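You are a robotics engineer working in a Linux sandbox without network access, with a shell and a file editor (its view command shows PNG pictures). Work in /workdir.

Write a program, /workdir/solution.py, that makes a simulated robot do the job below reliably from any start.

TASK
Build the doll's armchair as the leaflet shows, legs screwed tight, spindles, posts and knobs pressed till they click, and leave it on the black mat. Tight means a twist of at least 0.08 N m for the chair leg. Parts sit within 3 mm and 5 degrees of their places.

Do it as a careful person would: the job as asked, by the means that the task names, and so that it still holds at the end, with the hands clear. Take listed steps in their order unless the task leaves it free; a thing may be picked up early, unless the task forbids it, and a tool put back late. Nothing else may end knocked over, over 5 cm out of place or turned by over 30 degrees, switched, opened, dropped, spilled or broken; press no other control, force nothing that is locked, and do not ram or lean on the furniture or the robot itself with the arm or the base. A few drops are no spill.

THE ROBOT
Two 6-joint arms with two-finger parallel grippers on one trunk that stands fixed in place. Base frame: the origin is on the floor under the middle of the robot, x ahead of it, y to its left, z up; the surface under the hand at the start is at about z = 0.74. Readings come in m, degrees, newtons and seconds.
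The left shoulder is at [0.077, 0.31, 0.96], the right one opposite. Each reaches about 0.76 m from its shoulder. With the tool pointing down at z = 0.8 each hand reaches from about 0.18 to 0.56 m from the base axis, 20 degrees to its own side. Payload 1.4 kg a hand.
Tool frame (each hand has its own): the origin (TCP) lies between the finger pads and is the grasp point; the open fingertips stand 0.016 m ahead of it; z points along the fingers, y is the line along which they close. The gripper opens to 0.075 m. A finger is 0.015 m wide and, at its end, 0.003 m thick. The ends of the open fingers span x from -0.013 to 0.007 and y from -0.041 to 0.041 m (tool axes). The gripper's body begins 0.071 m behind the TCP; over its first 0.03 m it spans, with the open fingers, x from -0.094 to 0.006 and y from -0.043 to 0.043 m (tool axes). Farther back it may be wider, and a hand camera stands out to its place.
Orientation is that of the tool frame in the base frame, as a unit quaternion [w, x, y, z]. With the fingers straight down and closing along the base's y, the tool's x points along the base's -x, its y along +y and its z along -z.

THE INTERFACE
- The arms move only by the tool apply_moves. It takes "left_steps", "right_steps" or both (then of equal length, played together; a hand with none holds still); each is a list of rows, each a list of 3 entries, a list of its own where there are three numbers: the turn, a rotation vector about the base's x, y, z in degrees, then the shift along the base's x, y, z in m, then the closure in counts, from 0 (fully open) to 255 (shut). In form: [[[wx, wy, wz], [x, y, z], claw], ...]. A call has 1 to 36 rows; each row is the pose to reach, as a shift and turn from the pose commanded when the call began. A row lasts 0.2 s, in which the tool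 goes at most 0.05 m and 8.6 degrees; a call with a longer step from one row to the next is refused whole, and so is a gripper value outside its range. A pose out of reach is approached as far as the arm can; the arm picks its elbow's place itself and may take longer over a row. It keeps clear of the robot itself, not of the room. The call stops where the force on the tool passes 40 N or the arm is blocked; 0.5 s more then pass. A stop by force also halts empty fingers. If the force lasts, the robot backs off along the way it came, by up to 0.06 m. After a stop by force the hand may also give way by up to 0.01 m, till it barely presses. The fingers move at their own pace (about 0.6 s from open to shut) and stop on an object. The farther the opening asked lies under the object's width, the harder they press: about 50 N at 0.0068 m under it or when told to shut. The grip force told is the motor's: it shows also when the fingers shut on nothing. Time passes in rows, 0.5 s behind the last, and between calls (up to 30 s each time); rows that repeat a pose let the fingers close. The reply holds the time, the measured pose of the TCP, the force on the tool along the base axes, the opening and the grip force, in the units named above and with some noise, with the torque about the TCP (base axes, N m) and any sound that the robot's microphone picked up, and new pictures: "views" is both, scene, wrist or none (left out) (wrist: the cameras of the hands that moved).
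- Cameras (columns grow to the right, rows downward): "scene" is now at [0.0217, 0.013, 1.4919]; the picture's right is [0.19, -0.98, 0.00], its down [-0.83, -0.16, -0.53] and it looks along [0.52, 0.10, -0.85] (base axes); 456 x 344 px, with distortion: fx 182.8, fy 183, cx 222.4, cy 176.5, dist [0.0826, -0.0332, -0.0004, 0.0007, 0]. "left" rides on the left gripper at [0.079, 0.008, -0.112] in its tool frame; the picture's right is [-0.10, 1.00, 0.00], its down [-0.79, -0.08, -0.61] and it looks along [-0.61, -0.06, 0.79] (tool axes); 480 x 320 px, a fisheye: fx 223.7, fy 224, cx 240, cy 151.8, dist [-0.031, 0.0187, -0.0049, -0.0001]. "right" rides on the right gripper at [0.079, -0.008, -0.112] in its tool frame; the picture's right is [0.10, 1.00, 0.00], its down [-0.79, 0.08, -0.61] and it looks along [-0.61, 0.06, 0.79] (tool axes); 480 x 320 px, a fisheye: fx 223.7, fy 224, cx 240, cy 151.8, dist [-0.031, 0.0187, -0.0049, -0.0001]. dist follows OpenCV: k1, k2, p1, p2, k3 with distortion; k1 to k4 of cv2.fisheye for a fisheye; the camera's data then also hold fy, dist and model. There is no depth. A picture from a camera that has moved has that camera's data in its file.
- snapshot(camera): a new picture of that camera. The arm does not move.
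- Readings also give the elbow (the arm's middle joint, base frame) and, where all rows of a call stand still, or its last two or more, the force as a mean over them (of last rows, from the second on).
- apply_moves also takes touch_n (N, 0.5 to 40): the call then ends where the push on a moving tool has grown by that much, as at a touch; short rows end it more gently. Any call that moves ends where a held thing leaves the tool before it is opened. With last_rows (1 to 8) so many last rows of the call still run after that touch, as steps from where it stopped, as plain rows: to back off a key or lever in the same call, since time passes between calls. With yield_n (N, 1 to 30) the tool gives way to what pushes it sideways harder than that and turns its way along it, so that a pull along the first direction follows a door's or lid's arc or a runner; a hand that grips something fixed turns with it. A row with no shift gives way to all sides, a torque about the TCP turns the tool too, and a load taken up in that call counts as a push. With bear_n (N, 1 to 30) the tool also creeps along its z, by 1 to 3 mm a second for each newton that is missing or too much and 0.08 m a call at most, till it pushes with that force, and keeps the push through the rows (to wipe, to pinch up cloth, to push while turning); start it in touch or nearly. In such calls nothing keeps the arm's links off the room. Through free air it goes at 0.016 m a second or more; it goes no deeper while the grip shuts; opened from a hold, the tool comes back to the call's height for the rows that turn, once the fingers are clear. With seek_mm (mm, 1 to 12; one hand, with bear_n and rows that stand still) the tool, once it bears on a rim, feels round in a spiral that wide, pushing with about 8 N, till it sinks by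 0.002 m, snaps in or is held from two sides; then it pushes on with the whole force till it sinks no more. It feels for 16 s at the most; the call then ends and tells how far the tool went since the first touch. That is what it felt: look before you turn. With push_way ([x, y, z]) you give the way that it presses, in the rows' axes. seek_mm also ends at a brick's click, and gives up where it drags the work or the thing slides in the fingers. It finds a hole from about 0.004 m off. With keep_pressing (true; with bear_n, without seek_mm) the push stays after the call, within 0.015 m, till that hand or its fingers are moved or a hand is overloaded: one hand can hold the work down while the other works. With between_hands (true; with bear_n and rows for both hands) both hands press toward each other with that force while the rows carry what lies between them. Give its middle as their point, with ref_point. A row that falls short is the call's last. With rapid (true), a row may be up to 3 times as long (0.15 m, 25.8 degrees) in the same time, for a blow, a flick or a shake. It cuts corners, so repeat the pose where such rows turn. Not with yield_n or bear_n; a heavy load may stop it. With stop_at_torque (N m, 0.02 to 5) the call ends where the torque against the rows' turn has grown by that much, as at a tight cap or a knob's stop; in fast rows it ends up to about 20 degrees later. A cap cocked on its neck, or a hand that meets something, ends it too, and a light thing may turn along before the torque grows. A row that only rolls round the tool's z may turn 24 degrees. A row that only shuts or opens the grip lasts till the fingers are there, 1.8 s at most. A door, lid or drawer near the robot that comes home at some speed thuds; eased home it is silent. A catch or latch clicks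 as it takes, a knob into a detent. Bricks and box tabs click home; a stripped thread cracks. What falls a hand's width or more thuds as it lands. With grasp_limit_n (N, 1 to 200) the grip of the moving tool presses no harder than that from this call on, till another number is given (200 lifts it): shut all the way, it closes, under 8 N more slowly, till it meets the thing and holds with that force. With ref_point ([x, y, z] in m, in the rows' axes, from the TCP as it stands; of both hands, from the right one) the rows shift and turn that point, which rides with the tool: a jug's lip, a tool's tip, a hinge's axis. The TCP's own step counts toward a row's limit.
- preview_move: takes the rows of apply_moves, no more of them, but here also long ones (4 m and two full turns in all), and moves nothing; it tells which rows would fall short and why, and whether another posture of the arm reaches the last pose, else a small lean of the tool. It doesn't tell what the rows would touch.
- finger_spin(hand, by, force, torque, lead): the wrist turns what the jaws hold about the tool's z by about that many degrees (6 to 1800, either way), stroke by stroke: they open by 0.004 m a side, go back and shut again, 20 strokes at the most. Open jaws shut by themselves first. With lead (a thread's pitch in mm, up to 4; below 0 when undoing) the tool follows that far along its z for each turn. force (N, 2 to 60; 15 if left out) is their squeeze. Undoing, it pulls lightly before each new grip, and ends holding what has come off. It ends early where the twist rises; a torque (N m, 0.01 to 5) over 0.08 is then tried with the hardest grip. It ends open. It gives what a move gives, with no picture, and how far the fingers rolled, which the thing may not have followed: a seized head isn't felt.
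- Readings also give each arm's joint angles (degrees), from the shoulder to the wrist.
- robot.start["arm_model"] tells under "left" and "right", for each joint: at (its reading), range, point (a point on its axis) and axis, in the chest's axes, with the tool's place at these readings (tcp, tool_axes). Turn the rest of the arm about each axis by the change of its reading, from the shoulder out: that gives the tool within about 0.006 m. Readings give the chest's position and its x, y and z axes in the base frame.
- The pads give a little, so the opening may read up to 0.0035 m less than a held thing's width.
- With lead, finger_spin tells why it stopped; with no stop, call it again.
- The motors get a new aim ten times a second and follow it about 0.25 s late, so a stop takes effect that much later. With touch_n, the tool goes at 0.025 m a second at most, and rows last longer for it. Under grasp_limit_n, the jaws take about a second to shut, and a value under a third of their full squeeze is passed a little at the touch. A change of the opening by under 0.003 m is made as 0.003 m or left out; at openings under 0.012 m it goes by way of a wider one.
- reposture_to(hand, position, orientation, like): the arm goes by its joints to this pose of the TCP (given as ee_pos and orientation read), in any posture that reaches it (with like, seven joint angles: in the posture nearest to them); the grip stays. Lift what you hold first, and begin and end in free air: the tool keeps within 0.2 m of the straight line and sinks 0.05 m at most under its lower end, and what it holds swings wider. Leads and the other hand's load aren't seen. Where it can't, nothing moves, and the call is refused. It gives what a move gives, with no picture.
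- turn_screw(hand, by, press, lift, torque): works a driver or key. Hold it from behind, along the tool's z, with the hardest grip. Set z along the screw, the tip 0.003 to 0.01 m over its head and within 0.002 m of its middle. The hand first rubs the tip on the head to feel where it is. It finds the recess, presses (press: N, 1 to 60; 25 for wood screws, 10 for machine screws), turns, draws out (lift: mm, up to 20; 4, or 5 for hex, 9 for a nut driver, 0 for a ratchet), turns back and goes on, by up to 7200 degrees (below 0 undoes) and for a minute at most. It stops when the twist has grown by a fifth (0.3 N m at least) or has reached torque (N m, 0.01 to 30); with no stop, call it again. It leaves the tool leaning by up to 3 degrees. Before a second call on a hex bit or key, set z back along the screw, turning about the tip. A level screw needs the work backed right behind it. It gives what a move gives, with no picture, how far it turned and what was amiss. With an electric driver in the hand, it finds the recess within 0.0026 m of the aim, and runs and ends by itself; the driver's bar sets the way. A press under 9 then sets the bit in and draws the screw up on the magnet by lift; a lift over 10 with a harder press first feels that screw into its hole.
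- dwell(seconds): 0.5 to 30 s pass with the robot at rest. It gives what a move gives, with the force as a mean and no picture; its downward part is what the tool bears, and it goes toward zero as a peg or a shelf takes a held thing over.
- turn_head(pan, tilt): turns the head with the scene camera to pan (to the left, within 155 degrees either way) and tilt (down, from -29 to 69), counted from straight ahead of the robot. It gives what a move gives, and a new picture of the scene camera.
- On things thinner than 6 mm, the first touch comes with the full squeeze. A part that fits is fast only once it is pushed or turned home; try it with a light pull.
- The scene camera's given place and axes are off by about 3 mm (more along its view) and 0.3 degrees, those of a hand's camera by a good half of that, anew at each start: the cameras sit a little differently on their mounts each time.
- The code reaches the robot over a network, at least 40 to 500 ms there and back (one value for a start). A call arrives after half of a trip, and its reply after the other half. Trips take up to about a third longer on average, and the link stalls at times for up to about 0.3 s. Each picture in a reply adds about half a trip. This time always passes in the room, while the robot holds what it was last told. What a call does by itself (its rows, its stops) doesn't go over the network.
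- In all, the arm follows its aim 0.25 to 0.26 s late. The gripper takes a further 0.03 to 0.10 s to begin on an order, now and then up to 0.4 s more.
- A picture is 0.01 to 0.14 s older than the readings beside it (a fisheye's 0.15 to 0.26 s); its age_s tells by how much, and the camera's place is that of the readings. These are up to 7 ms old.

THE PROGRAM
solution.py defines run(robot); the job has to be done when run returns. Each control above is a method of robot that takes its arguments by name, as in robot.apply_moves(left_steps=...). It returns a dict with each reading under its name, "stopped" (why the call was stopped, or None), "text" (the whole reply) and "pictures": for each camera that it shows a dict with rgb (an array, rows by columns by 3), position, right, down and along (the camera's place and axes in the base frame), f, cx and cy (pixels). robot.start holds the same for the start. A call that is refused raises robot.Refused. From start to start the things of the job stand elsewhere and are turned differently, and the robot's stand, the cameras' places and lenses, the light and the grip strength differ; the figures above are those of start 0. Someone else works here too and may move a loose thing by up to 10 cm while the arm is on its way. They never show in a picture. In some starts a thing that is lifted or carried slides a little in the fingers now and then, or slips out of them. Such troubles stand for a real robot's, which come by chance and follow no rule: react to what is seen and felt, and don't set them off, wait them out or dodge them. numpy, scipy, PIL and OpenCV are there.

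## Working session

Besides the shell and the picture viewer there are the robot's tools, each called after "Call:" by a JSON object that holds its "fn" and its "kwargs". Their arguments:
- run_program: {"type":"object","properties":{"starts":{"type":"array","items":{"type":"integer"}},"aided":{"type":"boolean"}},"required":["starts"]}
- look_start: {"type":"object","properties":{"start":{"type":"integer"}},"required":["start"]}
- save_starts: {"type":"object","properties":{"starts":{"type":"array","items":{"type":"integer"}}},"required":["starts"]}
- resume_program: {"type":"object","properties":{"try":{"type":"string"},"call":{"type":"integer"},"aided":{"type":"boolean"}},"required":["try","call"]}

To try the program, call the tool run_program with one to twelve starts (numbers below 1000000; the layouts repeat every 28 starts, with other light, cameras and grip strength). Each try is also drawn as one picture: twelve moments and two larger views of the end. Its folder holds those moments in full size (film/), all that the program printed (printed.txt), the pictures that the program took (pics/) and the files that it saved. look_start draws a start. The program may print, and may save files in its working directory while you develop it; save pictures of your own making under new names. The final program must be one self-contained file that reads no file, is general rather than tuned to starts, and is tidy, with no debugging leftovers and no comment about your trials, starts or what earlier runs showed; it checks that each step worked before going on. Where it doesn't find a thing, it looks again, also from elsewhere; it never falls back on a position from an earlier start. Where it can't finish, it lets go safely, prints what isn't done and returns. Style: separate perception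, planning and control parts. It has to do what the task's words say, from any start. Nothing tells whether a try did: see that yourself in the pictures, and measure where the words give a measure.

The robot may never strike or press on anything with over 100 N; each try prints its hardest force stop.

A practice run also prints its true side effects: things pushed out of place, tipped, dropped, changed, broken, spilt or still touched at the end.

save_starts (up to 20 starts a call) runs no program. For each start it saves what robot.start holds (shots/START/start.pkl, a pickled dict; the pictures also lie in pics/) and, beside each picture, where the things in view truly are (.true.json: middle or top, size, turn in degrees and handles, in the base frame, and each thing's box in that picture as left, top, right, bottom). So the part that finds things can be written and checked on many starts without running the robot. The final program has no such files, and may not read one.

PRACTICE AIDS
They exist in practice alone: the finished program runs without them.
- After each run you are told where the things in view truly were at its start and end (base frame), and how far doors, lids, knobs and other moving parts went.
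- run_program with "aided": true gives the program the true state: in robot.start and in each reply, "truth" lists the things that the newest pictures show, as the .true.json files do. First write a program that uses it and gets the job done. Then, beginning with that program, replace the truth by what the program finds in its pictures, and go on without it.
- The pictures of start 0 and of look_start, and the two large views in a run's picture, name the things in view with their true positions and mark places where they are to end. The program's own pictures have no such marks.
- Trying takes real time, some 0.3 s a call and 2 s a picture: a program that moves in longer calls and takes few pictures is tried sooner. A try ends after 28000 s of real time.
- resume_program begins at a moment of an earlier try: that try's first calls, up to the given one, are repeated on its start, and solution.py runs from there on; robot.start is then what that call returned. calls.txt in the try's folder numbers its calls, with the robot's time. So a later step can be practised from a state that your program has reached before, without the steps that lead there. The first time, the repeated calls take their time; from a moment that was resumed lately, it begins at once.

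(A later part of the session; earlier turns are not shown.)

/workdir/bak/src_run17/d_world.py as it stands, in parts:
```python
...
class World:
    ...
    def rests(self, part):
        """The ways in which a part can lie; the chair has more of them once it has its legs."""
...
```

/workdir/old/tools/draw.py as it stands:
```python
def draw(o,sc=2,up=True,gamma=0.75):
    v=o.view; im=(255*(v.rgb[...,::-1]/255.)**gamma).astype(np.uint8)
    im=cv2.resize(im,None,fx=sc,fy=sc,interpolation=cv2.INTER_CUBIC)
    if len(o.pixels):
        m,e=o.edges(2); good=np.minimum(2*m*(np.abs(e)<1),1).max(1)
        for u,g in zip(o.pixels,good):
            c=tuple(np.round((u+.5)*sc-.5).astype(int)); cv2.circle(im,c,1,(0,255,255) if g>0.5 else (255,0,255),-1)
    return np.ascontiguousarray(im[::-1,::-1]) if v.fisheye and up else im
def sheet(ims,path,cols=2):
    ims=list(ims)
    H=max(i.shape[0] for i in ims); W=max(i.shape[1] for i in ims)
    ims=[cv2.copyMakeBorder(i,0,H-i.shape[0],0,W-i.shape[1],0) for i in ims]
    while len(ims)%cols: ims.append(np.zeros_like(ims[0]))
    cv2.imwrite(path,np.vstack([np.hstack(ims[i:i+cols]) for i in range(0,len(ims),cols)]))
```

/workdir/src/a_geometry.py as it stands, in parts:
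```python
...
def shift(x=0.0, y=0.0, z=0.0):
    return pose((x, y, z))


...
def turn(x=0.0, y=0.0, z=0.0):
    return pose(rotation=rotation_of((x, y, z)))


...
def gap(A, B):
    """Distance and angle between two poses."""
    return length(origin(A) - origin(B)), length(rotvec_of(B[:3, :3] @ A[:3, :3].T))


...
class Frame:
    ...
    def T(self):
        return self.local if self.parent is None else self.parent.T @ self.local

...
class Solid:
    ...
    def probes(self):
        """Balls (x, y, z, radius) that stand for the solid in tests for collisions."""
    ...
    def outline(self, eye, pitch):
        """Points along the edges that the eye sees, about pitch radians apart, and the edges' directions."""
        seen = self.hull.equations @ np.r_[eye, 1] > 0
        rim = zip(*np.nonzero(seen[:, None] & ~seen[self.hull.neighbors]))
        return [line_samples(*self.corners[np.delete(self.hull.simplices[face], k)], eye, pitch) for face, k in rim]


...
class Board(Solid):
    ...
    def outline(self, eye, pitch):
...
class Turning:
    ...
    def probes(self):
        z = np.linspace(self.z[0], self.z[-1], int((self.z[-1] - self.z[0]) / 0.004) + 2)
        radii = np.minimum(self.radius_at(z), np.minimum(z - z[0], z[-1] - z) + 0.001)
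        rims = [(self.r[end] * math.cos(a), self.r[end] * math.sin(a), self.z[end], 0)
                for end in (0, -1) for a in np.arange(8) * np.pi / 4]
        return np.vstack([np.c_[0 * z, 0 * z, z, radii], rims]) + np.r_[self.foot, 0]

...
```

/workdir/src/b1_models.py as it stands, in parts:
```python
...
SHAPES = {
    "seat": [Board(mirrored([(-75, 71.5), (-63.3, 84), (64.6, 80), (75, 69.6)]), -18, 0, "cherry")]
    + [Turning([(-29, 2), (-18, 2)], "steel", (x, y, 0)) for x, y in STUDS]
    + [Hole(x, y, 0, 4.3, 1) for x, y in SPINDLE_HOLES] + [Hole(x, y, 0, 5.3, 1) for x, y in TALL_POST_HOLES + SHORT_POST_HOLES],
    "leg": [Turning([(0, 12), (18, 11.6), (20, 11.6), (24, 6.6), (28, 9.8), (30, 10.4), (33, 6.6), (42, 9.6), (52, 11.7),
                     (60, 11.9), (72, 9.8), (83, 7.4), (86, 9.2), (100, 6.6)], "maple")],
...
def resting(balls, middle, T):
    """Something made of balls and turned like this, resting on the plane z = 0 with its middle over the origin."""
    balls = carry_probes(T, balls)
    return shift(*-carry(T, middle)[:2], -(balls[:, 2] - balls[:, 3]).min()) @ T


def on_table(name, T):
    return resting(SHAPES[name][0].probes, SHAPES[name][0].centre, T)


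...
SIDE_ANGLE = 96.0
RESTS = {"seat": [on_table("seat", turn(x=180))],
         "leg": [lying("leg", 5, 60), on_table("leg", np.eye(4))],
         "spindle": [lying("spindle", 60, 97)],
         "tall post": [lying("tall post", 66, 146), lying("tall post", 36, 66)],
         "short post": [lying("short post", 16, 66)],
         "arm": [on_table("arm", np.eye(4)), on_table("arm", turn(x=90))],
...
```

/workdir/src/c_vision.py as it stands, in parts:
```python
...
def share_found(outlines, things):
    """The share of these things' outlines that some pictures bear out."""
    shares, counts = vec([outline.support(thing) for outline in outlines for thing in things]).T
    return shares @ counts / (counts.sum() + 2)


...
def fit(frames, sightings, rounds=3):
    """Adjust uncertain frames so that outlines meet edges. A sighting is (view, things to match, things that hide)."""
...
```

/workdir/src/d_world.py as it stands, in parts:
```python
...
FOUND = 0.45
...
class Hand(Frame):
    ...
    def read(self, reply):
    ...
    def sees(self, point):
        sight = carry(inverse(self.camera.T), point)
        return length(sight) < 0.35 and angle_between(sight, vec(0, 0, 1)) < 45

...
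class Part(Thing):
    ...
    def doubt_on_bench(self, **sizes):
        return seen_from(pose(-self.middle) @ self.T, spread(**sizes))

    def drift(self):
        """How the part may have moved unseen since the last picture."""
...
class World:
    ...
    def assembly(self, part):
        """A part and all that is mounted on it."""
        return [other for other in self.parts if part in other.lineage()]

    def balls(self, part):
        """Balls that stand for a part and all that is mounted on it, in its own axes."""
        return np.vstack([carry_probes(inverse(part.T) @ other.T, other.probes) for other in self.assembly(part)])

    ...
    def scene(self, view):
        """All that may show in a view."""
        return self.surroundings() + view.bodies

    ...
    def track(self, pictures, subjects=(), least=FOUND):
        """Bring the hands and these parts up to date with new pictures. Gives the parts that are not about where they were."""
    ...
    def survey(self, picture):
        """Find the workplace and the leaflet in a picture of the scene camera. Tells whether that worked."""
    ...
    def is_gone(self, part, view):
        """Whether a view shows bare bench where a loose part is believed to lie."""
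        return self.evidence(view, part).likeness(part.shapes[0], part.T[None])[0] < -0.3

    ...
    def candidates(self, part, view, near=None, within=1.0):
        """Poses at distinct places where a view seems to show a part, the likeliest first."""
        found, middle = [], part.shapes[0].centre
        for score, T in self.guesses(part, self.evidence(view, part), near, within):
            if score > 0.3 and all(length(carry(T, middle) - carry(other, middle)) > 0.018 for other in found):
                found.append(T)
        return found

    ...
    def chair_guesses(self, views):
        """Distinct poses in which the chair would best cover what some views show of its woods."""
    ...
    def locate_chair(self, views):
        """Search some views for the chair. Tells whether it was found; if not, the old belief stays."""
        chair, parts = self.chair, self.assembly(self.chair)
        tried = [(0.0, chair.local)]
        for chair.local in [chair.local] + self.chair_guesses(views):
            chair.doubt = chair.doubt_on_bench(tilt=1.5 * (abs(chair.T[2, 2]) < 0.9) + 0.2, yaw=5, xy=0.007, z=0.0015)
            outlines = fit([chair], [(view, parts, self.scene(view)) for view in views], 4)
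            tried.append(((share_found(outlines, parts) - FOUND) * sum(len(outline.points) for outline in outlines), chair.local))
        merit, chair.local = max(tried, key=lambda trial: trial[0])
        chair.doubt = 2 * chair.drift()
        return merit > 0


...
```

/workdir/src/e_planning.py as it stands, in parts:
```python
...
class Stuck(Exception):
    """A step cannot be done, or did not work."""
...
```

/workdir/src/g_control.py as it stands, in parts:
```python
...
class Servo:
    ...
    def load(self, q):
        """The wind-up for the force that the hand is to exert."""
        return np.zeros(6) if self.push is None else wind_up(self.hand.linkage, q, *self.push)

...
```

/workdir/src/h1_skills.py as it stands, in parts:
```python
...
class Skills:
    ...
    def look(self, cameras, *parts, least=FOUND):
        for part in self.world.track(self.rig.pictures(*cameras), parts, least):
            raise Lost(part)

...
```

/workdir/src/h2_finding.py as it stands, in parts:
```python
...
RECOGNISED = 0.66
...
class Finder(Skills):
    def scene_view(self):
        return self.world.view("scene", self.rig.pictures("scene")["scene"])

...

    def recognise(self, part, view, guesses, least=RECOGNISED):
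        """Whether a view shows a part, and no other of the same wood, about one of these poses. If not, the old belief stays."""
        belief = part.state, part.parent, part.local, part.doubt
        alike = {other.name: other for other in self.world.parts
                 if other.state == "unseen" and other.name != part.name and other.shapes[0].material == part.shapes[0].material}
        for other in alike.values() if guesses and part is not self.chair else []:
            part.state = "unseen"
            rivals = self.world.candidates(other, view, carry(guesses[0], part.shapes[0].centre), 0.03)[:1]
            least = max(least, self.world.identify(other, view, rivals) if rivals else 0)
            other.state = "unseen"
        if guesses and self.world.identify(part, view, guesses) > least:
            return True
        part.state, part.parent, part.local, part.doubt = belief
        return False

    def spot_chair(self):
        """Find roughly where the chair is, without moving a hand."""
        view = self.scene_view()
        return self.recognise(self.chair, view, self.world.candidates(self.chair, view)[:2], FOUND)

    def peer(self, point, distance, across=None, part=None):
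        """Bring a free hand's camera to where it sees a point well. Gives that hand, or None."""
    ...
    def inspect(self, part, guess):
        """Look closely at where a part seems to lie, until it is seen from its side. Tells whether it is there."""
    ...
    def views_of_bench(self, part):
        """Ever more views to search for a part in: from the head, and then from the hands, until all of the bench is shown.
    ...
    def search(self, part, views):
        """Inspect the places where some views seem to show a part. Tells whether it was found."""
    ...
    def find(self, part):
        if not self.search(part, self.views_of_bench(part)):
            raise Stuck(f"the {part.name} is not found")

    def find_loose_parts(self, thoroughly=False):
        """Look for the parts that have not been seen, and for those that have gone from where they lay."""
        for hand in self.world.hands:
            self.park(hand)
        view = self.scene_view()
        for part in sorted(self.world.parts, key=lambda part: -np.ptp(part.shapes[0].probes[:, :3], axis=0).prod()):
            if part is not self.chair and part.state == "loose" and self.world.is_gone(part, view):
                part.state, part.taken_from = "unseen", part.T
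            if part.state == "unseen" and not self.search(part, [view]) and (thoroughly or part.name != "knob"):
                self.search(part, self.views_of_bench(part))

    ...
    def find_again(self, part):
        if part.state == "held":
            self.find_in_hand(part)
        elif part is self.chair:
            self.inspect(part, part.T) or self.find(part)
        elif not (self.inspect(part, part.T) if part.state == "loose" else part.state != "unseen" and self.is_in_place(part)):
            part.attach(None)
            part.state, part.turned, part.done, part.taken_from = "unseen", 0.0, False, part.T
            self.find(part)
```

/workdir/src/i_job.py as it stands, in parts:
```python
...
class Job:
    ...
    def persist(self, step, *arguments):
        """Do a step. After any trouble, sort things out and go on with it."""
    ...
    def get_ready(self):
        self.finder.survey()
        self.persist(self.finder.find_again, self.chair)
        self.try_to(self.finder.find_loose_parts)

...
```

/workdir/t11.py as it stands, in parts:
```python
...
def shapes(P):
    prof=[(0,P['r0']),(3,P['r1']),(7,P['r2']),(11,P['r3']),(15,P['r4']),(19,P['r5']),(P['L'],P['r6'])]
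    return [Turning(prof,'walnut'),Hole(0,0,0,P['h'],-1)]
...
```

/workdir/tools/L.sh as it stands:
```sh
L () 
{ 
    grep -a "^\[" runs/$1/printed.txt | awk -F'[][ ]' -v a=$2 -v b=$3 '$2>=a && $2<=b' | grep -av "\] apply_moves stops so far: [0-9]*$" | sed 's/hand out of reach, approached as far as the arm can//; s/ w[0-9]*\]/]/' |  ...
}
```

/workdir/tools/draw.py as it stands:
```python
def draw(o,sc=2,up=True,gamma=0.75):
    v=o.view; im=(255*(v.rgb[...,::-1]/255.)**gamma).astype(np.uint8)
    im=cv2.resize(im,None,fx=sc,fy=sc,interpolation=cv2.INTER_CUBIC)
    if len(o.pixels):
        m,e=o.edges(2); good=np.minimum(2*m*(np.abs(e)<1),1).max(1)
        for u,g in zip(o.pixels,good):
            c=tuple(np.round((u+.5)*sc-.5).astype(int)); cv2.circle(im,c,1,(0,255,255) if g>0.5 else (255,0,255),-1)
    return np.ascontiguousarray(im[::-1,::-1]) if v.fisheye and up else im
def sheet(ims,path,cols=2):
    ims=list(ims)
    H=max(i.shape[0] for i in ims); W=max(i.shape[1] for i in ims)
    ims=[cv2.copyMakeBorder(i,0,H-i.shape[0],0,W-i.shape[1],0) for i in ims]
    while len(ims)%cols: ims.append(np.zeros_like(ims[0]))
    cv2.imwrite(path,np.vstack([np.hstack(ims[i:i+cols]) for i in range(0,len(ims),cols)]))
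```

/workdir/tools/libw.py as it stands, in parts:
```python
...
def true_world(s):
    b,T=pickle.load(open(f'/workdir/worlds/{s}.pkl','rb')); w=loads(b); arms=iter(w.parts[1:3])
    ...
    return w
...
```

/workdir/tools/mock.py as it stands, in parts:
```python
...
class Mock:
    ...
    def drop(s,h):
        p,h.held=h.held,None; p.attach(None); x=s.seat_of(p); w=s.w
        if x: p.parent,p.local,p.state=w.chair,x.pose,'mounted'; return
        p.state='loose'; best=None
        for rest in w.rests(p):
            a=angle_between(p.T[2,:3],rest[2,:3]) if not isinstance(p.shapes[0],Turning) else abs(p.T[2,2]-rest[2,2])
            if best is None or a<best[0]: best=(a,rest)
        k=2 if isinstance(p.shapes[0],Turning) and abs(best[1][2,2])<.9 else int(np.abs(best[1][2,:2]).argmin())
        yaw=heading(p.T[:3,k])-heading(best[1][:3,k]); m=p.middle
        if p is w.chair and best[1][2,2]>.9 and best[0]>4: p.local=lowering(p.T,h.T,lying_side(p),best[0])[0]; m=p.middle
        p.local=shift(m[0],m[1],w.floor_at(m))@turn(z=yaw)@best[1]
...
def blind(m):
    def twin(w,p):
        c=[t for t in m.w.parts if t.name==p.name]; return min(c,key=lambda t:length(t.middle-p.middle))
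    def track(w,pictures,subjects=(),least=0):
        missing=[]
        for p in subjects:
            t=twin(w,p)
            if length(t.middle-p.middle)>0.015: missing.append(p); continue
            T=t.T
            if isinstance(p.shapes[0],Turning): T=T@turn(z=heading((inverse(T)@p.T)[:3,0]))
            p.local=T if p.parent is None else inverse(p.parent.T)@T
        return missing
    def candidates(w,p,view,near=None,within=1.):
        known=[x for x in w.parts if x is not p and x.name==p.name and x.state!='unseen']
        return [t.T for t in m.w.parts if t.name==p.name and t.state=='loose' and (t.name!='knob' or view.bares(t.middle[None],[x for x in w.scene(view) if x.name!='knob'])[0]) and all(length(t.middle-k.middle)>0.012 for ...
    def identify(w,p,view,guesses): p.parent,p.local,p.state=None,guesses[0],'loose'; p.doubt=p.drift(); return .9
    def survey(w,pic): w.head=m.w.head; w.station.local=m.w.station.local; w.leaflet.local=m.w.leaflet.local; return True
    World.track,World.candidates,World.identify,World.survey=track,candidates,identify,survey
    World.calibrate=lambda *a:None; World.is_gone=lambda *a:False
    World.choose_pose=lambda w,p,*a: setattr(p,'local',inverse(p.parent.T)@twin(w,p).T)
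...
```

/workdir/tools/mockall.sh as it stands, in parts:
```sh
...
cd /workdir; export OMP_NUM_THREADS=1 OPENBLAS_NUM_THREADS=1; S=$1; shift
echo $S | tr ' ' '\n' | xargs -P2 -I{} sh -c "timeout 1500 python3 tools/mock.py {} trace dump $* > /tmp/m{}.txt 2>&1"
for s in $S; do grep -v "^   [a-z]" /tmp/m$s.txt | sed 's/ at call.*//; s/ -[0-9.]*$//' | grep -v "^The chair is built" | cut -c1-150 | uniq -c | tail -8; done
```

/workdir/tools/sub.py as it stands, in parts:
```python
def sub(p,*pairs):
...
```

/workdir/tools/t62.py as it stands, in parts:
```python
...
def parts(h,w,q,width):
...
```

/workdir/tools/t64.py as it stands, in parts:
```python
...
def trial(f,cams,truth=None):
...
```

```bash
cd /workdir && grep -n "RESTS" -r src | cut -c1-200; sed -n '/^def resting/,/^SYMMETRY/p' src/b1_models.py | head -40; sed -n '/^class Evidence/,/^def find_mat/p' src/c_vision.py; cat tools/t64.py; cat tools/dbg.py | head -80
```

```text
src/b1_models.py:91:RESTS = {"seat": [on_table("seat", turn(x=180))],
src/f_grasping.py:134:        for rest in RESTS[part.name][:3 if part.name in ("leg", "knob") else 1]:
src/d_world.py:305:        for rank, rest in enumerate(RESTS[part.name]):
src/d_world.py:335:        for guess, (rank, rest) in itertools.product(guesses, enumerate(RESTS[part.name])):
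def resting(balls, middle, T):
    """Something made of balls and turned like this, resting on the plane z = 0 with its middle over the origin."""
    balls = carry_probes(T, balls)
    return shift(*-carry(T, middle)[:2], -(balls[:, 2] - balls[:, 3]).min()) @ T


def on_table(name, T):
    return resting(SHAPES[name][0].probes, SHAPES[name][0].centre, T)


# The ways in which each part can lie on the bench, and how far the chair has turned over when it lies on its side.
SIDE_ANGLE = 96.0
RESTS = {"seat": [on_table("seat", turn(x=180))],
         "leg": [lying("leg", 5, 60), on_table("leg", np.eye(4))],
         "spindle": [lying("spindle", 60, 97)],
         "tall post": [lying("tall post", 66, 146), lying("tall post", 36, 66)],
         "short post": [lying("short post", 16, 66)],
         "arm": [on_table("arm", np.eye(4)), on_table("arm", turn(x=90))],
         "crest": [on_table("crest", turn(y=angle)) for angle in (0, 90, -90, 180)],
         "knob": [lying("knob", 6, 9), on_table("knob", np.eye(4)), on_table("knob", turn(y=110))]}

# A rack: its middle from the mat's middle, its size, the height of the rods' feet, their pitch, and the rods.
RACKS = [((110, 256), (52, 221, 28), 6, 56, ["leg"] * 4),
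         ((0, -235), (36, 128, 20), 8, 46, ["spindle"] * 3),
         ((110, -260), (44, 188, 20), 8, 48, ["tall post"] * 2 + ["short post"] * 2)]

MAT = [Board(oblong(250, 250), 0, 2, "mat")]
CHAIR_ROOM = [Turning([(0, 120), (100, 135), (190, 135), (200, 115), (300, 115)], None)]
BENCH = [Board(mirrored([(-210.5, 464.5), (465, 464.5)]), -1, 0, "bench")]
BENCH_BORDER = [Board(mirrored([(-225, 480), (480, 480)]), -30, -0.2, "border")]
NEIGHBOURS = [Board([(x, side * y) for x in (-300, 700) for y in (545, 1000)], -30, 30, None) for side in (1, -1)]
LEAFLET = [Solid(millimetres(mirrored([(0, 212, 0), (152, 212, 263), (170, 212, 0)])), "paper")]
PEDESTAL = [Board(mirrored([(-70, 405), (157, 405)]), 600, 893, "robot"), Turning([(893, 40), (1450, 25)], "robot", (-40, 0, 0))]


def finger_shapes(side):
    """One finger, in the tool's axes, with its pad in the plane y = 0."""
    knuckle = [(5, -0.5, -8), (5, 6.9, -8), (-22, -0.5, -8), (-22, 6.9, -8)]
    root = [(x, y, -50.7) for x in (5, -65) for y in (3.3, 24.5)]
    tip = [(x, y, 16) for x in (5, -5.3) for y in (0, 2.9)] + [(-13.3, 0, 7.7), (-13.3, 3.9, 7.7)]
class Evidence:
    """Where a view shows a shape's material, unexplained by the known scene: +1 there, -1 where not, 0 where it cannot tell."""

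    def __init__(self, view, scene, shape, highest):
        self.view, self.stride = view, 2 if view.fisheye else 1
        pixels = np.stack(np.meshgrid(*[np.arange(0, size, self.stride) for size in view.size]), -1)
        ranges, expected = np.full(pixels.shape[:2], np.inf), np.full(pixels.shape[:2] + (3,), np.nan)
        rays, on = view.rays(pixels), view.shows(pixels)
        on &= rays[..., 2] < -0.1
        ranges[on], expected[on] = cast(view.position, rays[on], scene)
        seen = tint(view.smooth[::self.stride, ::self.stride])
        known = np.isfinite(expected[..., 0])
        seen -= np.median((seen - expected)[known], 0) if known.any() else 0
        expected, near = np.nan_to_num(expected), np.ones((3, 3), np.uint8)
        expected = np.clip(seen, cv2.erode(expected, near), cv2.dilate(expected, near))
        pixels_across = np.median(np.ptp(shape.probes[:, :3], axis=0)) * view.focal[0] / ranges
        towards = (TINTS[shape.material] - expected) * np.clip(pixels_across / 6.5, 0.55, 1)[..., None]
        apart = np.linalg.norm(towards, axis=-1)
        share = ((seen - expected) * towards).sum(-1) / (apart ** 2 + 1e-6)
        astray = np.linalg.norm(seen - expected - np.clip(share, 0, 1.5)[..., None] * towards, axis=-1)
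        heights = view.position[2] + np.where(known, ranges, 0) * rays[..., 2]
        unsure = (cv2.dilate(1 - known.astype(np.uint8), near, iterations=2) > 0) | (apart < 0.11) | (heights > highest)
        self.map = np.clip(5 * (share - 0.45), -1, 1) * np.clip(2 - astray / 0.11, 0, 1) * ~unsure
        self.pixels = pixels[self.map > 0.3]

    def at(self, points):
        cells = np.round(self.view.project(points) / self.stride).astype(int)
        inside = ((cells >= 0) & (cells < self.map.shape[::-1])).all(-1)
        cells = np.clip(cells, 0, np.array(self.map.shape[::-1]) - 1)
        return self.map[cells[..., 1], cells[..., 0]] * inside

    def filling(self, points, poses):
        """For each pose of some points, about 1 if the material shows at all of them."""
        inner = self.at(carry(poses, points[::1 + len(points) // 60]))
        return 1.3 * inner.sum(1) / (np.abs(inner).sum(1) + 0.3 * inner.shape[1])

    def likeness(self, shape, poses):
        """For each pose of a shape, about 1 if the material fills it and not the bench around it."""
        around = carry(poses, halo(shape))
        aside = np.abs(around[..., 2] - carry(poses, shape.centre[None])[..., 2]) < 0.008
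        spilling = np.maximum(self.at(around) * aside, 0).sum(1) / (aside.sum(1) + 1)
        return self.filling(shape.probes[:, :3] * 0.92 + 0.08 * shape.centre, poses) - spilling


def halo(shape, distance=0.009):
    """Points all round a shape, at some distance from it."""
    balls = shape.probes[::1 + len(shape.probes) // 40]
    ways = unit(vec([way for way in itertools.product((-1, 0, 1), repeat=3) if np.count_nonzero(way) in (1, 2)]))
    points = (balls[:, None, :3] + (balls[:, None, 3:] + distance) * ways).reshape(-1, 3)
    points = points[shape.clearance(points) > 0.8 * distance]
    return points[::1 + len(points) // 150]


def find_mat(view):
exec(open('/workdir/tools/libd.py').read())
import glob,time
def trial(f,cams,truth=None):
    w,pics,subj=look(f)
    if any(c not in pics for c in cams if c!='hand') or w.chair.state=='held': return
    pics={c:p for c,p in pics.items() if c in cams or c!='scene' and 'hand' in cams}
    w.track(pics,[w.chair]); T=w.chair.T
    views=[w.view(c,p) for c,p in pics.items()]
    w.chair.local=shift(0.05,0.05)@T@turn(z=40); t=time.time(); g=w.chair_guesses(views); t1=time.time()-t; ok=w.locate_chair(views)
    rank=[i for i,x in enumerate(g) if gap(x,T)[0]<0.02 and gap(x,T)[1]<12]
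    d,a=gap(T,w.chair.T); print(f[9:],list(pics),len(w.assembly(w.chair)),'z%.1f'%T[2,2],ok,'miss %.1f mm %.1f'%(d*1e3,a),'rank',rank[:1],'t %.1f %.1f'%(t1,time.time()-t-t1),w.chair.middle.round(3) if d>0.01 else '',flush=True)
if __name__=='__main__':
    import re
    for d in sys.argv[1:]:
        txt=open(f'runs/{d}/printed.txt',errors='ignore').read()
        ns=[int(x) for x in re.findall(r'\[(\d+) [^\]]*\] ##  chair',txt)]
        for n in ns:
            for cams in (['scene'],['scene','hand']): trial(f'runs/{d}/look/{n:04d}.pkl',cams)

# ---------------------------------------------------------------- development hooks
import pickle, time, io, base64, os, sys, traceback
np.set_printoptions(precision=4, suppress=True, linewidth=220)
DBG = dict(n=0, t0=time.time(), log=[], looks=0, t=0.0)
def mm(v, d=1): return (np.asarray(v) * 1e3).round(d)
def tw(T): t = twist_of(T); return f"r{np.degrees(t[:3]).round(2)} t{mm(t[3:])}"
def say(*a): print(f"[{DBG['n']} {DBG['t']:.0f}s w{time.time()-DBG['t0']:.0f}]", *a, flush=True)
STANDARD = ('time_s', 'left_', 'right_', 'chest', 'head pan', 'left joints', 'right joints')
_call = Rig.call
def call(self, control, **kw):
    DBG['n'] += 1
    r = _call(self, control, **kw)
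    DBG['t'] = r.get('time_s', DBG['t']); DBG['reply'] = r
    extra = [l for l in r['text'].split('\n') if l and not l.startswith(STANDARD + ('stops so far',)) and control != 'snapshot']
    if extra: say(control, ' | '.join(extra))
    if control != 'snapshot':
        DBG['log'].append((DBG['n'], control, kw, {k: v for k, v in r.items() if k not in ('pictures', 'text')},
            {h.side: (s.aim.copy(), h.q.copy(), s.load(h.q), s.sure) for h, s in self.servos.items()}))
    return r
Rig.call = call
def overlay(o, sc=2):
    v = o.view; im = (255 * (v.rgb[..., ::-1] / 255.) ** 0.75).astype(np.uint8)
    im = cv2.resize(im, None, fx=sc, fy=sc, interpolation=cv2.INTER_CUBIC)
    if len(o.pixels):
        m, e = o.edges(2); good = np.minimum(2 * m * (np.abs(e) < 1), 1).max(1)
        for u, g in zip(o.pixels, good):
            c = tuple(np.round((u + .5) * sc - .5).astype(int)); cv2.circle(im, c, 1, (0, 255, 255) if g > 0.5 else (255, 0, 255), -1)
    return np.ascontiguousarray(im[::-1, ::-1]) if v.fisheye else im[:640, :]
class _P(pickle.Pickler):
    def persistent_id(s, o):
        if isinstance(o, list) and id(o) in _SH: return ('shapes', _SH[id(o)])
        if isinstance(o, type) and globals().get(o.__name__) is o and o.__module__ == Frame.__module__: return ('class', o.__name__)
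        if o is DBG.get('robot') and o is not None: return ('robot', '')
class _U(pickle.Unpickler):
    def persistent_load(s, p): return _SHN[p[1]] if p[0] == 'shapes' else globals()[p[1]] if p[0] == 'class' else DBG.get('robot')
_SHN = dict(SHAPES, MAT=MAT, BENCH=BENCH, BORDER=BENCH_BORDER, LEAFLET=LEAFLET, PEDESTAL=PEDESTAL, F1=FINGERS[1], F2=FINGERS[-1], HOUSING=HOUSING, CAMERA=CAMERA, **{f'L{i}': l[2] for i, l in enumerate(LINKS)})
_SH = {id(v): k for k, v in _SHN.items()}
def dumps(o): f = io.BytesIO(); _P(f).dump(o); return f.getvalue()
def loads(b): return _U(io.BytesIO(b)).load()
def checkpoint(o, label):
    os.makedirs('ck', exist_ok=True); open(f"ck/{DBG['n']:04d}.pkl", 'wb').write(dumps((DBG['n'], o))); say('CHECKPOINT', label)
_track = World.track; _match = World.match
def match(self, views, hands, subjects):
    fr = hands + subjects; before = [f.local for f in fr]
    outs = _match(self, views, hands, subjects); DBG['outs'] = outs
    say('look', ' '.join('%.2f/%d' % o.support() for o in outs), *[f"| {getattr(f,'name',None) or f.side[0]} {'%.2f' % share_found(outs, self.assembly(f)) if f in subjects else ''} {tw(inverse(b)@f.local)}" for f, b in zip(fr, before)])
    return outs
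def track(self, pictures, subjects=(), *a, **k):
    os.makedirs('look', exist_ok=True); name = f"look/{DBG['n']:04d}"
    open(name + '.pkl', 'wb').write(dumps((self, pictures, subjects)))
    r = _track(self, pictures, subjects, *a, **k)
    if 'outs' in DBG: cv2.imwrite(name + '.jpg', np.hstack([overlay(o) for o in DBG['outs']]))
    return r
World.track = track; World.match = match
def status(rig, h, T=None):
    s = rig.servos[h]
    say(h.side, origin(h.T).round(4), 'q', h.q.round(0), 'lag', (s.aim - h.q - s.load(h.q)).round(1), 'F', h.force.round(1), 'M', h.torque, 'w', mm(h.width), '' if T is None else f"miss {mm(origin(h.T)-origin(T))} {rotvec_of(h.T[:3,:3]@T[:3,:3].T).round(1)}")
def develop(robot, fresh, body):
    DBG['robot'] = robot
    try:
        if STATE:
            DBG['n'], o = loads(base64.b64decode(STATE))
        else:
            o = fresh(robot)
        body(o)
    except Exception:
        traceback.print_exc(file=sys.stdout)
    finally:
        pickle.dump(DBG['log'], open('log.pkl', 'wb')); say('END')
```

```bash
cd /workdir && cat > /tmp/e1.py <<'EOF'
exec(open('/workdir/tools/sub.py').read())
sub('src/h2_finding.py',
'''        for other in alike.values() if guesses and part is not self.chair else []:
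''','''        for other in alike.values() if guesses else []:
''',
'''    def recognise(self, part, view, guesses, least=RECOGNISED):
''','''    def recognise(self, part, view, guesses):
''',
'''        belief = part.state, part.parent, part.local, part.doubt
''','''        belief, least = (part.state, part.parent, part.local, part.doubt), RECOGNISED
''',
'''        """Find roughly where the chair is, without moving a hand."""
        view = self.scene_view()
        return self.recognise(self.chair, view, self.world.candidates(self.chair, view)[:2], FOUND)
''','''        """Search for the chair without moving a hand. Tells whether it was found."""
        pictures = self.rig.pictures("scene", *[hand.side for hand in self.world.hands if hand.sees(self.chair.middle)])
        self.world.track(pictures)
        return self.world.locate_chair([self.world.view(name, picture) for name, picture in pictures.items()])
''',
'''    def find_loose_parts(self, thoroughly=False):
''','''    def find_chair(self):
        """Search for the chair, and make sure from close by of how it lies."""
        if self.spot_chair() or any(self.world.locate_chair([view]) for view in self.views_of_bench(self.chair)):
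            self.peer(self.chair.middle, 0.23, part=self.chair)
            if self.spot_chair():
                return
        raise Stuck("the chair is not found")

    def find_loose_parts(self, thoroughly=False):
''',
'''        for part in sorted(self.world.parts, key=lambda part: -np.ptp(part.shapes[0].probes[:, :3], axis=0).prod()):
            if part is not self.chair and part.state == "loose" and self.world.is_gone(part, view):
''','''        for part in sorted(self.world.parts[1:], key=lambda part: -np.ptp(part.shapes[0].probes[:, :3], axis=0).prod()):
            if part.state == "loose" and self.world.is_gone(part, view):
''',
'''            self.inspect(part, part.T) or self.find(part)
''','''            self.find_chair()
''')
sub('src/d_world.py',
'''        tried = [(0.0, chair.local)]
        for chair.local in [chair.local] + self.chair_guesses(views):
''','''        tried, guesses = [(0.0, chair.state, chair.local)], [chair.local] * (chair.state != "unseen") + self.chair_guesses(views)
        chair.state = "loose"
        for chair.local in guesses:
''',
'''            tried.append(((share_found(outlines, parts) - FOUND) * sum(len(outline.points) for outline in outlines), chair.local))
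        merit, chair.local = max(tried, key=lambda trial: trial[0])
''','''            tried.append(((share_found(outlines, parts) - FOUND) * sum(len(outline.points) for outline in outlines), "loose", chair.local))
        merit, chair.state, chair.local = max(tried, key=lambda trial: trial[0])
''')
sub('src/b1_models.py','''RESTS = {"seat": [on_table("seat", turn(x=180))],
         "leg":''','''RESTS = {"leg":''')
sub('src/i_job.py','self.persist(self.finder.find_again, self.chair)','self.persist(self.finder.find_chair)')
sub('tools/mock.py','for rest in w.rests(p):','for rest in ([resting(w.balls(p),SHAPES["seat"][0].centre,T) for T in [turn(x=180),np.eye(4)]+[turn(x=180-SIDE_ANGLE)@turn(z=y) for y in (0,90,180,270)]] if p is w.chair else RESTS[p.name]):',
'''    World.calibrate=lambda *a:None;''','''    def locate(w,views): w.chair.parent,w.chair.local,w.chair.state=None,m.w.chair.T,'loose'; w.chair.doubt=w.chair.drift(); return True
    World.locate_chair=locate
    World.calibrate=lambda *a:None;''')
EOF
python3 /tmp/e1.py; cat tools/libw.py tools/libd.py | cut -c1-220; ls runs/017_start42/look | head -20 | tr '\n' ' '; ls runs/017_start42/pics | head -8; . tools/L.sh; L 017_start42 0 40 150 | head -40
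```

```text
exec(open('/workdir/tools/libd.py').read())
def true_world(s):
    b,T=pickle.load(open(f'/workdir/worlds/{s}.pkl','rb')); w=loads(b); arms=iter(w.parts[1:3])
    for t in T['things']:
        c=t.get('centre')
        if t['name']=='chair seat': w.chair.local=shift(c[0],c[1],MAT_TOP)@turn(z=t['yaw']-90)@turn(x=180); w.chair.state='loose'
        if t['name']=='chair arm': p=next(arms); p.local=shift(c[0],c[1],TABLE)@turn(z=t['yaw']+90); p.state='loose'
        if t['name']=='crest rail': p=w.parts[3]; p.local=shift(c[0],c[1],TABLE)@turn(z=t['yaw']-90); p.state='loose'
    return w
def mount(w,seating):
    p=next(p for p in w.parts if p.name==seating.name and p.state!='mounted'); p.parent,p.local,p.state=w.chair,seating.pose,'mounted'; return p
exec(open('/workdir/tools/lib.py').read())
_src=open('/workdir/tools/dbg.py').read()
exec(_src[:_src.index('STANDARD =')]); exec(_src[_src.index('def overlay'):_src.index('def checkpoint')])
def look(path): return loads(open(path,'rb').read())
def oldlook(f):
    w,pics,subj=look(f)
    for p in w.parts:
        p.shapes=SHAPES[p.name]
        if not hasattr(p,'turned'): p.turned,p.tight=0,False
    for h in w.hands: h.things=h.body(h,h.q,h.width)
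    return w,pics,subj
def crop(v,c,half=0.03,size=160):
    d=unit(c-v.position); ex=unit(np.cross(d,vec(0,0,1))); ey=np.cross(ex,d); g=np.linspace(-half,half,size)
    P=c+g[None,:,None]*ex-g[:,None,None]*ey
    im=cv2.remap(v.rgb,v.project(P).astype(np.float32),None,cv2.INTER_CUBIC)
    return np.ascontiguousarray((255*(np.clip(im[...,::-1],0,255)/255.)**0.7).astype(np.uint8))
def sheet(ims,n,path):
    ims=list(ims)+[0*ims[0]]*(-len(ims)%n); cv2.imwrite(path,np.vstack([np.hstack(ims[i:i+n]) for i in range(0,len(ims),n)]))
0004_seat.jpg 0010.jpg 0010.pkl 0012.jpg 0012.pkl 0019.jpg 0019.pkl 0021.jpg 0021.pkl 0024.jpg 0024.pkl 0024_seat.jpg 0028.jpg 0028.pkl 0028_arm.jpg 0028_crest.jpg 0030.jpg 0030.pkl 0030_arm.jpg 0032.jpg 000_left.json
000_left.png
000_right.json
000_right.png
000_scene.json
000_scene.png
004_scene.json
004_scene.png
[4 6s] identify 0.77 seat loose [0.416 0.093 0.751] x8 z[ 0. -0. -1.]
[10 18s] look 0.90/930 | l  r[-0.62  3.91  0.79] t[3.7 4.2 1.5]
[12 22s] look 0.92/830 | l  r[-0.55  0.37  0.34] t[4.4 5.5 4.1]
[19 38s] look 0.91/1016 | r  r[0.49 1.24 1.33] t[ 4.2 -2.2 -1.6]
[21 42s] look 0.91/677 | r  r[-0.    0.03 -0.15] t[ 1.1 -1.7  2.9]
[24 55s] look 0.91/1104 | l  r[-0.22 -0.76  0.72] t[-1.  -0.4  2. ]
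[24 55s] identify 0.91 seat loose [0.416 0.093 0.751] x9 z[ 0. -0. -1.]
[24 55s] ##  inspect [0.416 0.093 0.751] True seat loose [0.416 0.093 0.751] x9 z[ 0. -0. -1.]
[28 68s] look 0.92/472 | r  r[-0.12 -0.02  0.23] t[-2.3 -0.1  0.2]
[28 68s] identify 0.54 arm loose [ 0.295 -0.188  0.747] x90 z[0. 0. 1.]
[28 68s] identify 0.99 crest loose [ 0.29  -0.209  0.753] x-0 z[0. 0. 1.]
[28 68s] ##  inspect [ 0.294 -0.206  0.753] True crest loose [ 0.29  -0.209  0.753] x-0 z[0. 0. 1.]
[30 75s] look 0.86/387 | l  r[ 0.34  0.35 -0.91] t[  0.8 -10.3   0.4]
[30 75s] identify 0.97 arm loose [0.286 0.386 0.747] x131 z[0. 0. 1.]
[30 75s] ##  inspect [0.289 0.386 0.747] True arm loose [0.286 0.386 0.747] x131 z[0. 0. 1.]
[32 80s] look 0.85/342 | l  r[ 0.46  0.25 -0.53] t[-0.1 -5.4 -1.8]
[32 80s] identify 0.95 arm loose [0.412 0.507 0.747] x-23 z[0. 0. 1.]
[32 80s] ##  inspect [0.416 0.51  0.747] True arm loose [0.412 0.507 0.747] x-23 z[0. 0. 1.]
[34 86s] look 0.90/732 | l  r[ 0.8  -0.36 -0.6 ] t[-3.3  1.7  0. ]
[34 86s] identify 0.95 knob loose [0.422 0.249 0.749] x-167 z[-0.97 -0.23  0.  ]
[34 86s] ##  inspect [0.424 0.254 0.753] True knob loose [0.422 0.249 0.749] x-167 z[-0.97 -0.23  0.  ]
[36 91s] look 0.87/918 | l  r[ 0.13  0.21 -0.25] t[-0.1 -0.1  0.4]
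[36 91s] identify 0.78 knob loose [0.463 0.292 0.749] x111 z[-0.36  0.93  0.  ]
[38 96s] look 0.91/509 | l  r[0.01 0.16 0.04] t[ 0.2 -0.5 -0.8]
[38 96s] identify 0.92 knob loose [0.463 0.292 0.749] x117 z[-0.45  0.89  0.  ]
[38 96s] ##  inspect [0.469 0.293 0.749] True knob loose [0.463 0.292 0.749] x117 z[-0.45  0.89  0.  ]
[38 96s] CHECKPOINT ## ready
```

```bash
cd /workdir && export OMP_NUM_THREADS=1 && cat tools/lib.py | cut -c1-200 | head -20; cat > tools/t65.py <<'EOF'
exec(open('/workdir/tools/libw.py').read())
import time,glob,re,json
from PIL import Image
def picture(f):
    d=json.load(open(f+'.json')); d['rgb']=np.array(Image.open(f+'.png').convert('RGB')); return d
if sys.argv[1]=='shots':
  for n in range(28):
    st=pickle.load(open(f'/workdir/shots/{n}/start.pkl','rb')); w=World(st); w.survey(st['pictures']['scene']); T=true_world(n).chair.T
    t=time.time(); ok=w.locate_chair([w.view('scene',st['pictures']['scene'])]); d,a=gap(T,w.chair.T)
    print(n,ok,'miss %.1f mm %.0f deg'%(d*1e3,a),'t %.1f'%(time.time()-t),flush=True)
else:
  for d in sorted(glob.glob('runs/017_*')):
    txt=open(d+'/printed.txt',errors='ignore').read()
    n=int(re.search(r'\[(\d+) [^\]]*\] ##  inspect.*seat',txt)[1]); s=int(d.split('start')[1])
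    w,pics,subj=look(f'{d}/look/{n:04d}.pkl'); T=true_world(s%28).chair.T
    w.track(pics); views=[w.view(c,p) for c,p in pics.items()]
    sc=sorted(glob.glob(d+'/pics/*_scene.json'))[1][:-5]; p=picture(sc); p0=pickle.load(open(f'/workdir/shots/{s%28}/start.pkl','rb'))['pictures']['scene']
    p={k:p.get(k,p0[k]) for k in p0}
    v=w.view('scene',p)
    out=[]
    for vs in ([v],views,[v]+views):
        w.chair.local=T@turn(z=180)@shift(0.004); t=time.time(); ok=w.locate_chair(vs); dd,a=gap(T,w.chair.T); out.append('%s %.1f mm %.1f t%.1f'%(ok,dd*1e3,a,time.time()-t))
    print(s,out,flush=True)
EOF
(python3 tools/t65.py shots > /tmp/a.txt 2>&1 &  python3 tools/t65.py runs > /tmp/b.txt 2>&1; wait); paste - - < /tmp/a.txt; cat /tmp/b.txt
```

```text
import pickle,time,glob,sys,os,json
for f in sorted(glob.glob('/workdir/src/*.py')): exec(compile(open(f).read(),f,'exec'))
exec(open('/workdir/tools/draw.py').read())
np.set_printoptions(precision=4, suppress=True, linewidth=200)
def hand_pose(r,h): return pose(r[h+'_ee_pos'],Rotation.from_quat(np.roll(r[h+'_orientation'],-1)).as_matrix())
def rectify(v,o,ex,ey,xr,yr,res=0.00025,grid=0.01,label=''):
    xs=np.arange(xr[0],xr[1],res); ys=np.arange(yr[1],yr[0],-res)
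    P=vec(o)+xs[None,:,None]*vec(ex)+ys[:,None,None]*vec(ey)
    im=cv2.remap(v.rgb,v.project(P).astype(np.float32),None,cv2.INTER_CUBIC)
    im=np.ascontiguousarray((255*(np.clip(im[...,::-1],0,255)/255.)**0.7).astype(np.uint8)); ov=im.copy()
    for x in np.arange(math.ceil(xr[0]/grid),xr[1]/grid)*grid:
        u=int(round((x-xr[0])/res)); cv2.line(ov,(u,0),(u,len(ys)),(255,255,255)); cv2.putText(im,'%.0f'%(x*1e3),(u-8,10),0,0.33,(0,255,255))
    for y in np.arange(math.ceil(yr[0]/grid),yr[1]/grid)*grid:
        u=int(round((yr[1]-y)/res)); cv2.line(ov,(0,u),(len(xs),u),(255,255,255)); cv2.putText(im,'%.0f'%(y*1e3),(0,u+3),0,0.33,(0,255,255))
    cv2.putText(im,label,(30,25),0,0.45,(0,0,255))
    return cv2.addWeighted(im,0.8,ov,0.2,0)
def side(v,foot,zr,w=0.02,res=0.00025,label=''):
    d=vec(foot)-v.position; ex=unit(vec(d[1],-d[0],0)); return rectify(v,foot,ex,(0,0,1),(-w,w),zr,res,0.01,label)
from scipy.spatial import cKDTree
def calibrate(P,free,build,iters=6,sig=2.0,verbose=True):
0 True miss 2.8 mm 2 deg t 1.0	1 True miss 3.2 mm 1 deg t 1.0
2 True miss 0.8 mm 0 deg t 1.0	3 True miss 1.9 mm 0 deg t 1.0
4 True miss 1.0 mm 1 deg t 1.0	5 True miss 3.5 mm 0 deg t 1.0
6 True miss 4.2 mm 0 deg t 1.0	7 True miss 2.5 mm 0 deg t 1.0
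8 True miss 2.0 mm 0 deg t 0.9	9 True miss 0.9 mm 0 deg t 1.0
10 True miss 8.9 mm 0 deg t 1.0	11 True miss 1.5 mm 1 deg t 1.0
12 True miss 2.4 mm 0 deg t 0.9	13 True miss 6.7 mm 1 deg t 1.0
14 True miss 1.1 mm 0 deg t 1.0	15 True miss 3.5 mm 0 deg t 1.0
16 True miss 4.9 mm 180 deg t 1.0	17 True miss 1.3 mm 0 deg t 0.9
18 True miss 3.2 mm 1 deg t 0.9	19 True miss 3.9 mm 179 deg t 1.1
20 True miss 8.6 mm 0 deg t 1.0	21 True miss 3.4 mm 2 deg t 1.0
22 True miss 6.3 mm 1 deg t 1.0	23 True miss 6.8 mm 1 deg t 0.9
24 True miss 2.5 mm 1 deg t 1.0	25 True miss 2.0 mm 1 deg t 1.0
26 True miss 6.7 mm 1 deg t 1.0	27 True miss 2.7 mm 1 deg t 0.9
29 ['True 5.1 mm 176.9 t1.0', 'True 5.1 mm 0.4 t0.9', 'True 5.1 mm 0.4 t1.8']
31 ['True 2.6 mm 179.6 t1.1', 'True 2.2 mm 0.5 t0.9', 'True 2.2 mm 0.5 t2.0']
33 ['True 4.1 mm 1.2 t1.2', 'True 2.8 mm 0.2 t0.8', 'True 2.8 mm 0.3 t2.0']
35 ['True 4.2 mm 3.0 t1.1', 'True 3.8 mm 0.1 t0.8', 'True 3.8 mm 0.2 t1.9']
36 ['True 5.1 mm 1.0 t1.1', 'True 3.0 mm 0.1 t0.9', 'True 3.0 mm 0.1 t1.8']
37 ['True 2.6 mm 0.7 t1.0', 'True 3.2 mm 0.0 t0.8', 'True 3.1 mm 0.1 t1.8']
38 ['True 6.7 mm 179.3 t1.0', 'True 8.6 mm 0.6 t0.9', 'True 8.7 mm 0.6 t1.9']
42 ['True 0.6 mm 179.3 t1.1', 'True 1.5 mm 0.1 t0.8', 'True 1.1 mm 0.1 t1.8']
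46 ['True 1.1 mm 179.8 t1.0', 'True 1.5 mm 0.3 t0.8', 'True 1.1 mm 0.3 t1.8']
47 ['True 3.0 mm 1.5 t1.1', 'True 2.9 mm 0.7 t0.8', 'True 2.9 mm 0.7 t1.8']
51 ['True 5.4 mm 0.1 t1.0', 'True 5.5 mm 0.1 t0.9', 'True 5.5 mm 0.1 t1.9']
53 ['True 5.6 mm 0.3 t1.0', 'True 6.6 mm 0.2 t0.8', 'True 6.6 mm 0.2 t1.8']
```

```bash
cd /workdir && export OMP_NUM_THREADS=1 && cat > tools/t66.py <<'EOF'
exec(open('/workdir/tools/libw.py').read())
import time,glob,re,json
def shares(w,views,T):
    out=[]
    for g in (T,T@turn(z=180)):
        w.chair.local=g; parts=w.assembly(w.chair); w.chair.doubt=w.chair.doubt_on_bench(tilt=0.2,yaw=5,xy=0.007,z=0.0015)
        o=fit([w.chair],[(v,parts,w.scene(v)) for v in views],4); out.append('%.2f/%d'%(share_found(o,parts),sum(len(x.points) for x in o)))
    return out
for d in sorted(glob.glob('runs/017_*'))[:12]:
    txt=open(d+'/printed.txt',errors='ignore').read()
    n=int(re.search(r'\[(\d+) [^\]]*\] ##  inspect.*seat',txt)[1]); s=int(d.split('start')[1])
    w,pics,subj=look(f'{d}/look/{n:04d}.pkl'); T=true_world(s%28).chair.T
    w.track(pics); r=[shares(w,[w.view(c,p) for c,p in pics.items()],T)]
    for n in [int(x) for x in re.findall(r'\[(\d+) [^\]]*\] ##  chair',txt)]:
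        w,pics,subj=look(f'{d}/look/{n:04d}.pkl')
        if w.chair.state=='held' or 'scene' not in pics: continue
        w.track(pics,[w.chair]); T=w.chair.T
        r+=[shares(w,[w.view(c,p) for c,p in pics.items()],T),shares(w,[w.view('scene',pics['scene'])],T)]
    print(s,*[' '.join(x)+' |' for x in r],flush=True)
EOF
python3 tools/t66.py
```

```text
29 0.87/295 0.58/302 | 0.82/642 0.70/624 | 0.79/147 0.82/134 | 0.84/465 0.70/467 | 0.92/118 0.65/118 |
31 0.90/284 0.58/285 | 0.80/553 0.74/555 | 0.82/113 0.82/113 | 0.77/484 0.57/488 | 0.81/105 0.53/106 |
33 0.96/212 0.53/213 | 0.76/665 0.69/673 | 0.87/130 0.78/141 | 0.86/477 0.67/498 | 0.94/150 0.63/152 |
35 0.90/259 0.57/263 | 0.77/512 0.70/514 | 0.84/84 0.82/82 | 0.67/483 0.55/504 | 0.86/121 0.57/139 |
36 0.91/290 0.59/287 | 0.80/643 0.65/639 | 0.82/139 0.79/139 | 0.86/489 0.70/512 | 0.90/117 0.63/119 |
37 0.89/259 0.58/256 | 0.85/614 0.57/624 | 0.80/110 0.79/112 | 0.81/433 0.58/431 | 0.86/107 0.51/106 |
38 0.91/297 0.62/300 | 0.80/550 0.70/535 | 0.79/152 0.77/142 | 0.81/499 0.64/498 | 0.89/128 0.63/128 |
42 0.90/284 0.62/287 | 0.84/634 0.73/630 | 0.80/142 0.73/136 | 0.86/556 0.76/557 | 0.85/153 0.55/158 |
46 0.87/318 0.57/313 | 0.80/621 0.67/613 | 0.74/168 0.76/158 | 0.86/493 0.69/519 | 0.95/130 0.56/137 |
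47 0.95/220 0.56/212 | 0.81/636 0.72/644 | 0.88/118 0.83/131 | 0.89/490 0.64/514 | 0.93/138 0.55/142 |
51 0.88/293 0.57/297 | 0.83/659 0.57/655 | 0.86/129 0.83/132 | 0.79/390 0.57/383 | 0.89/50 0.60/43 |
53 0.91/187 0.53/181 |
```

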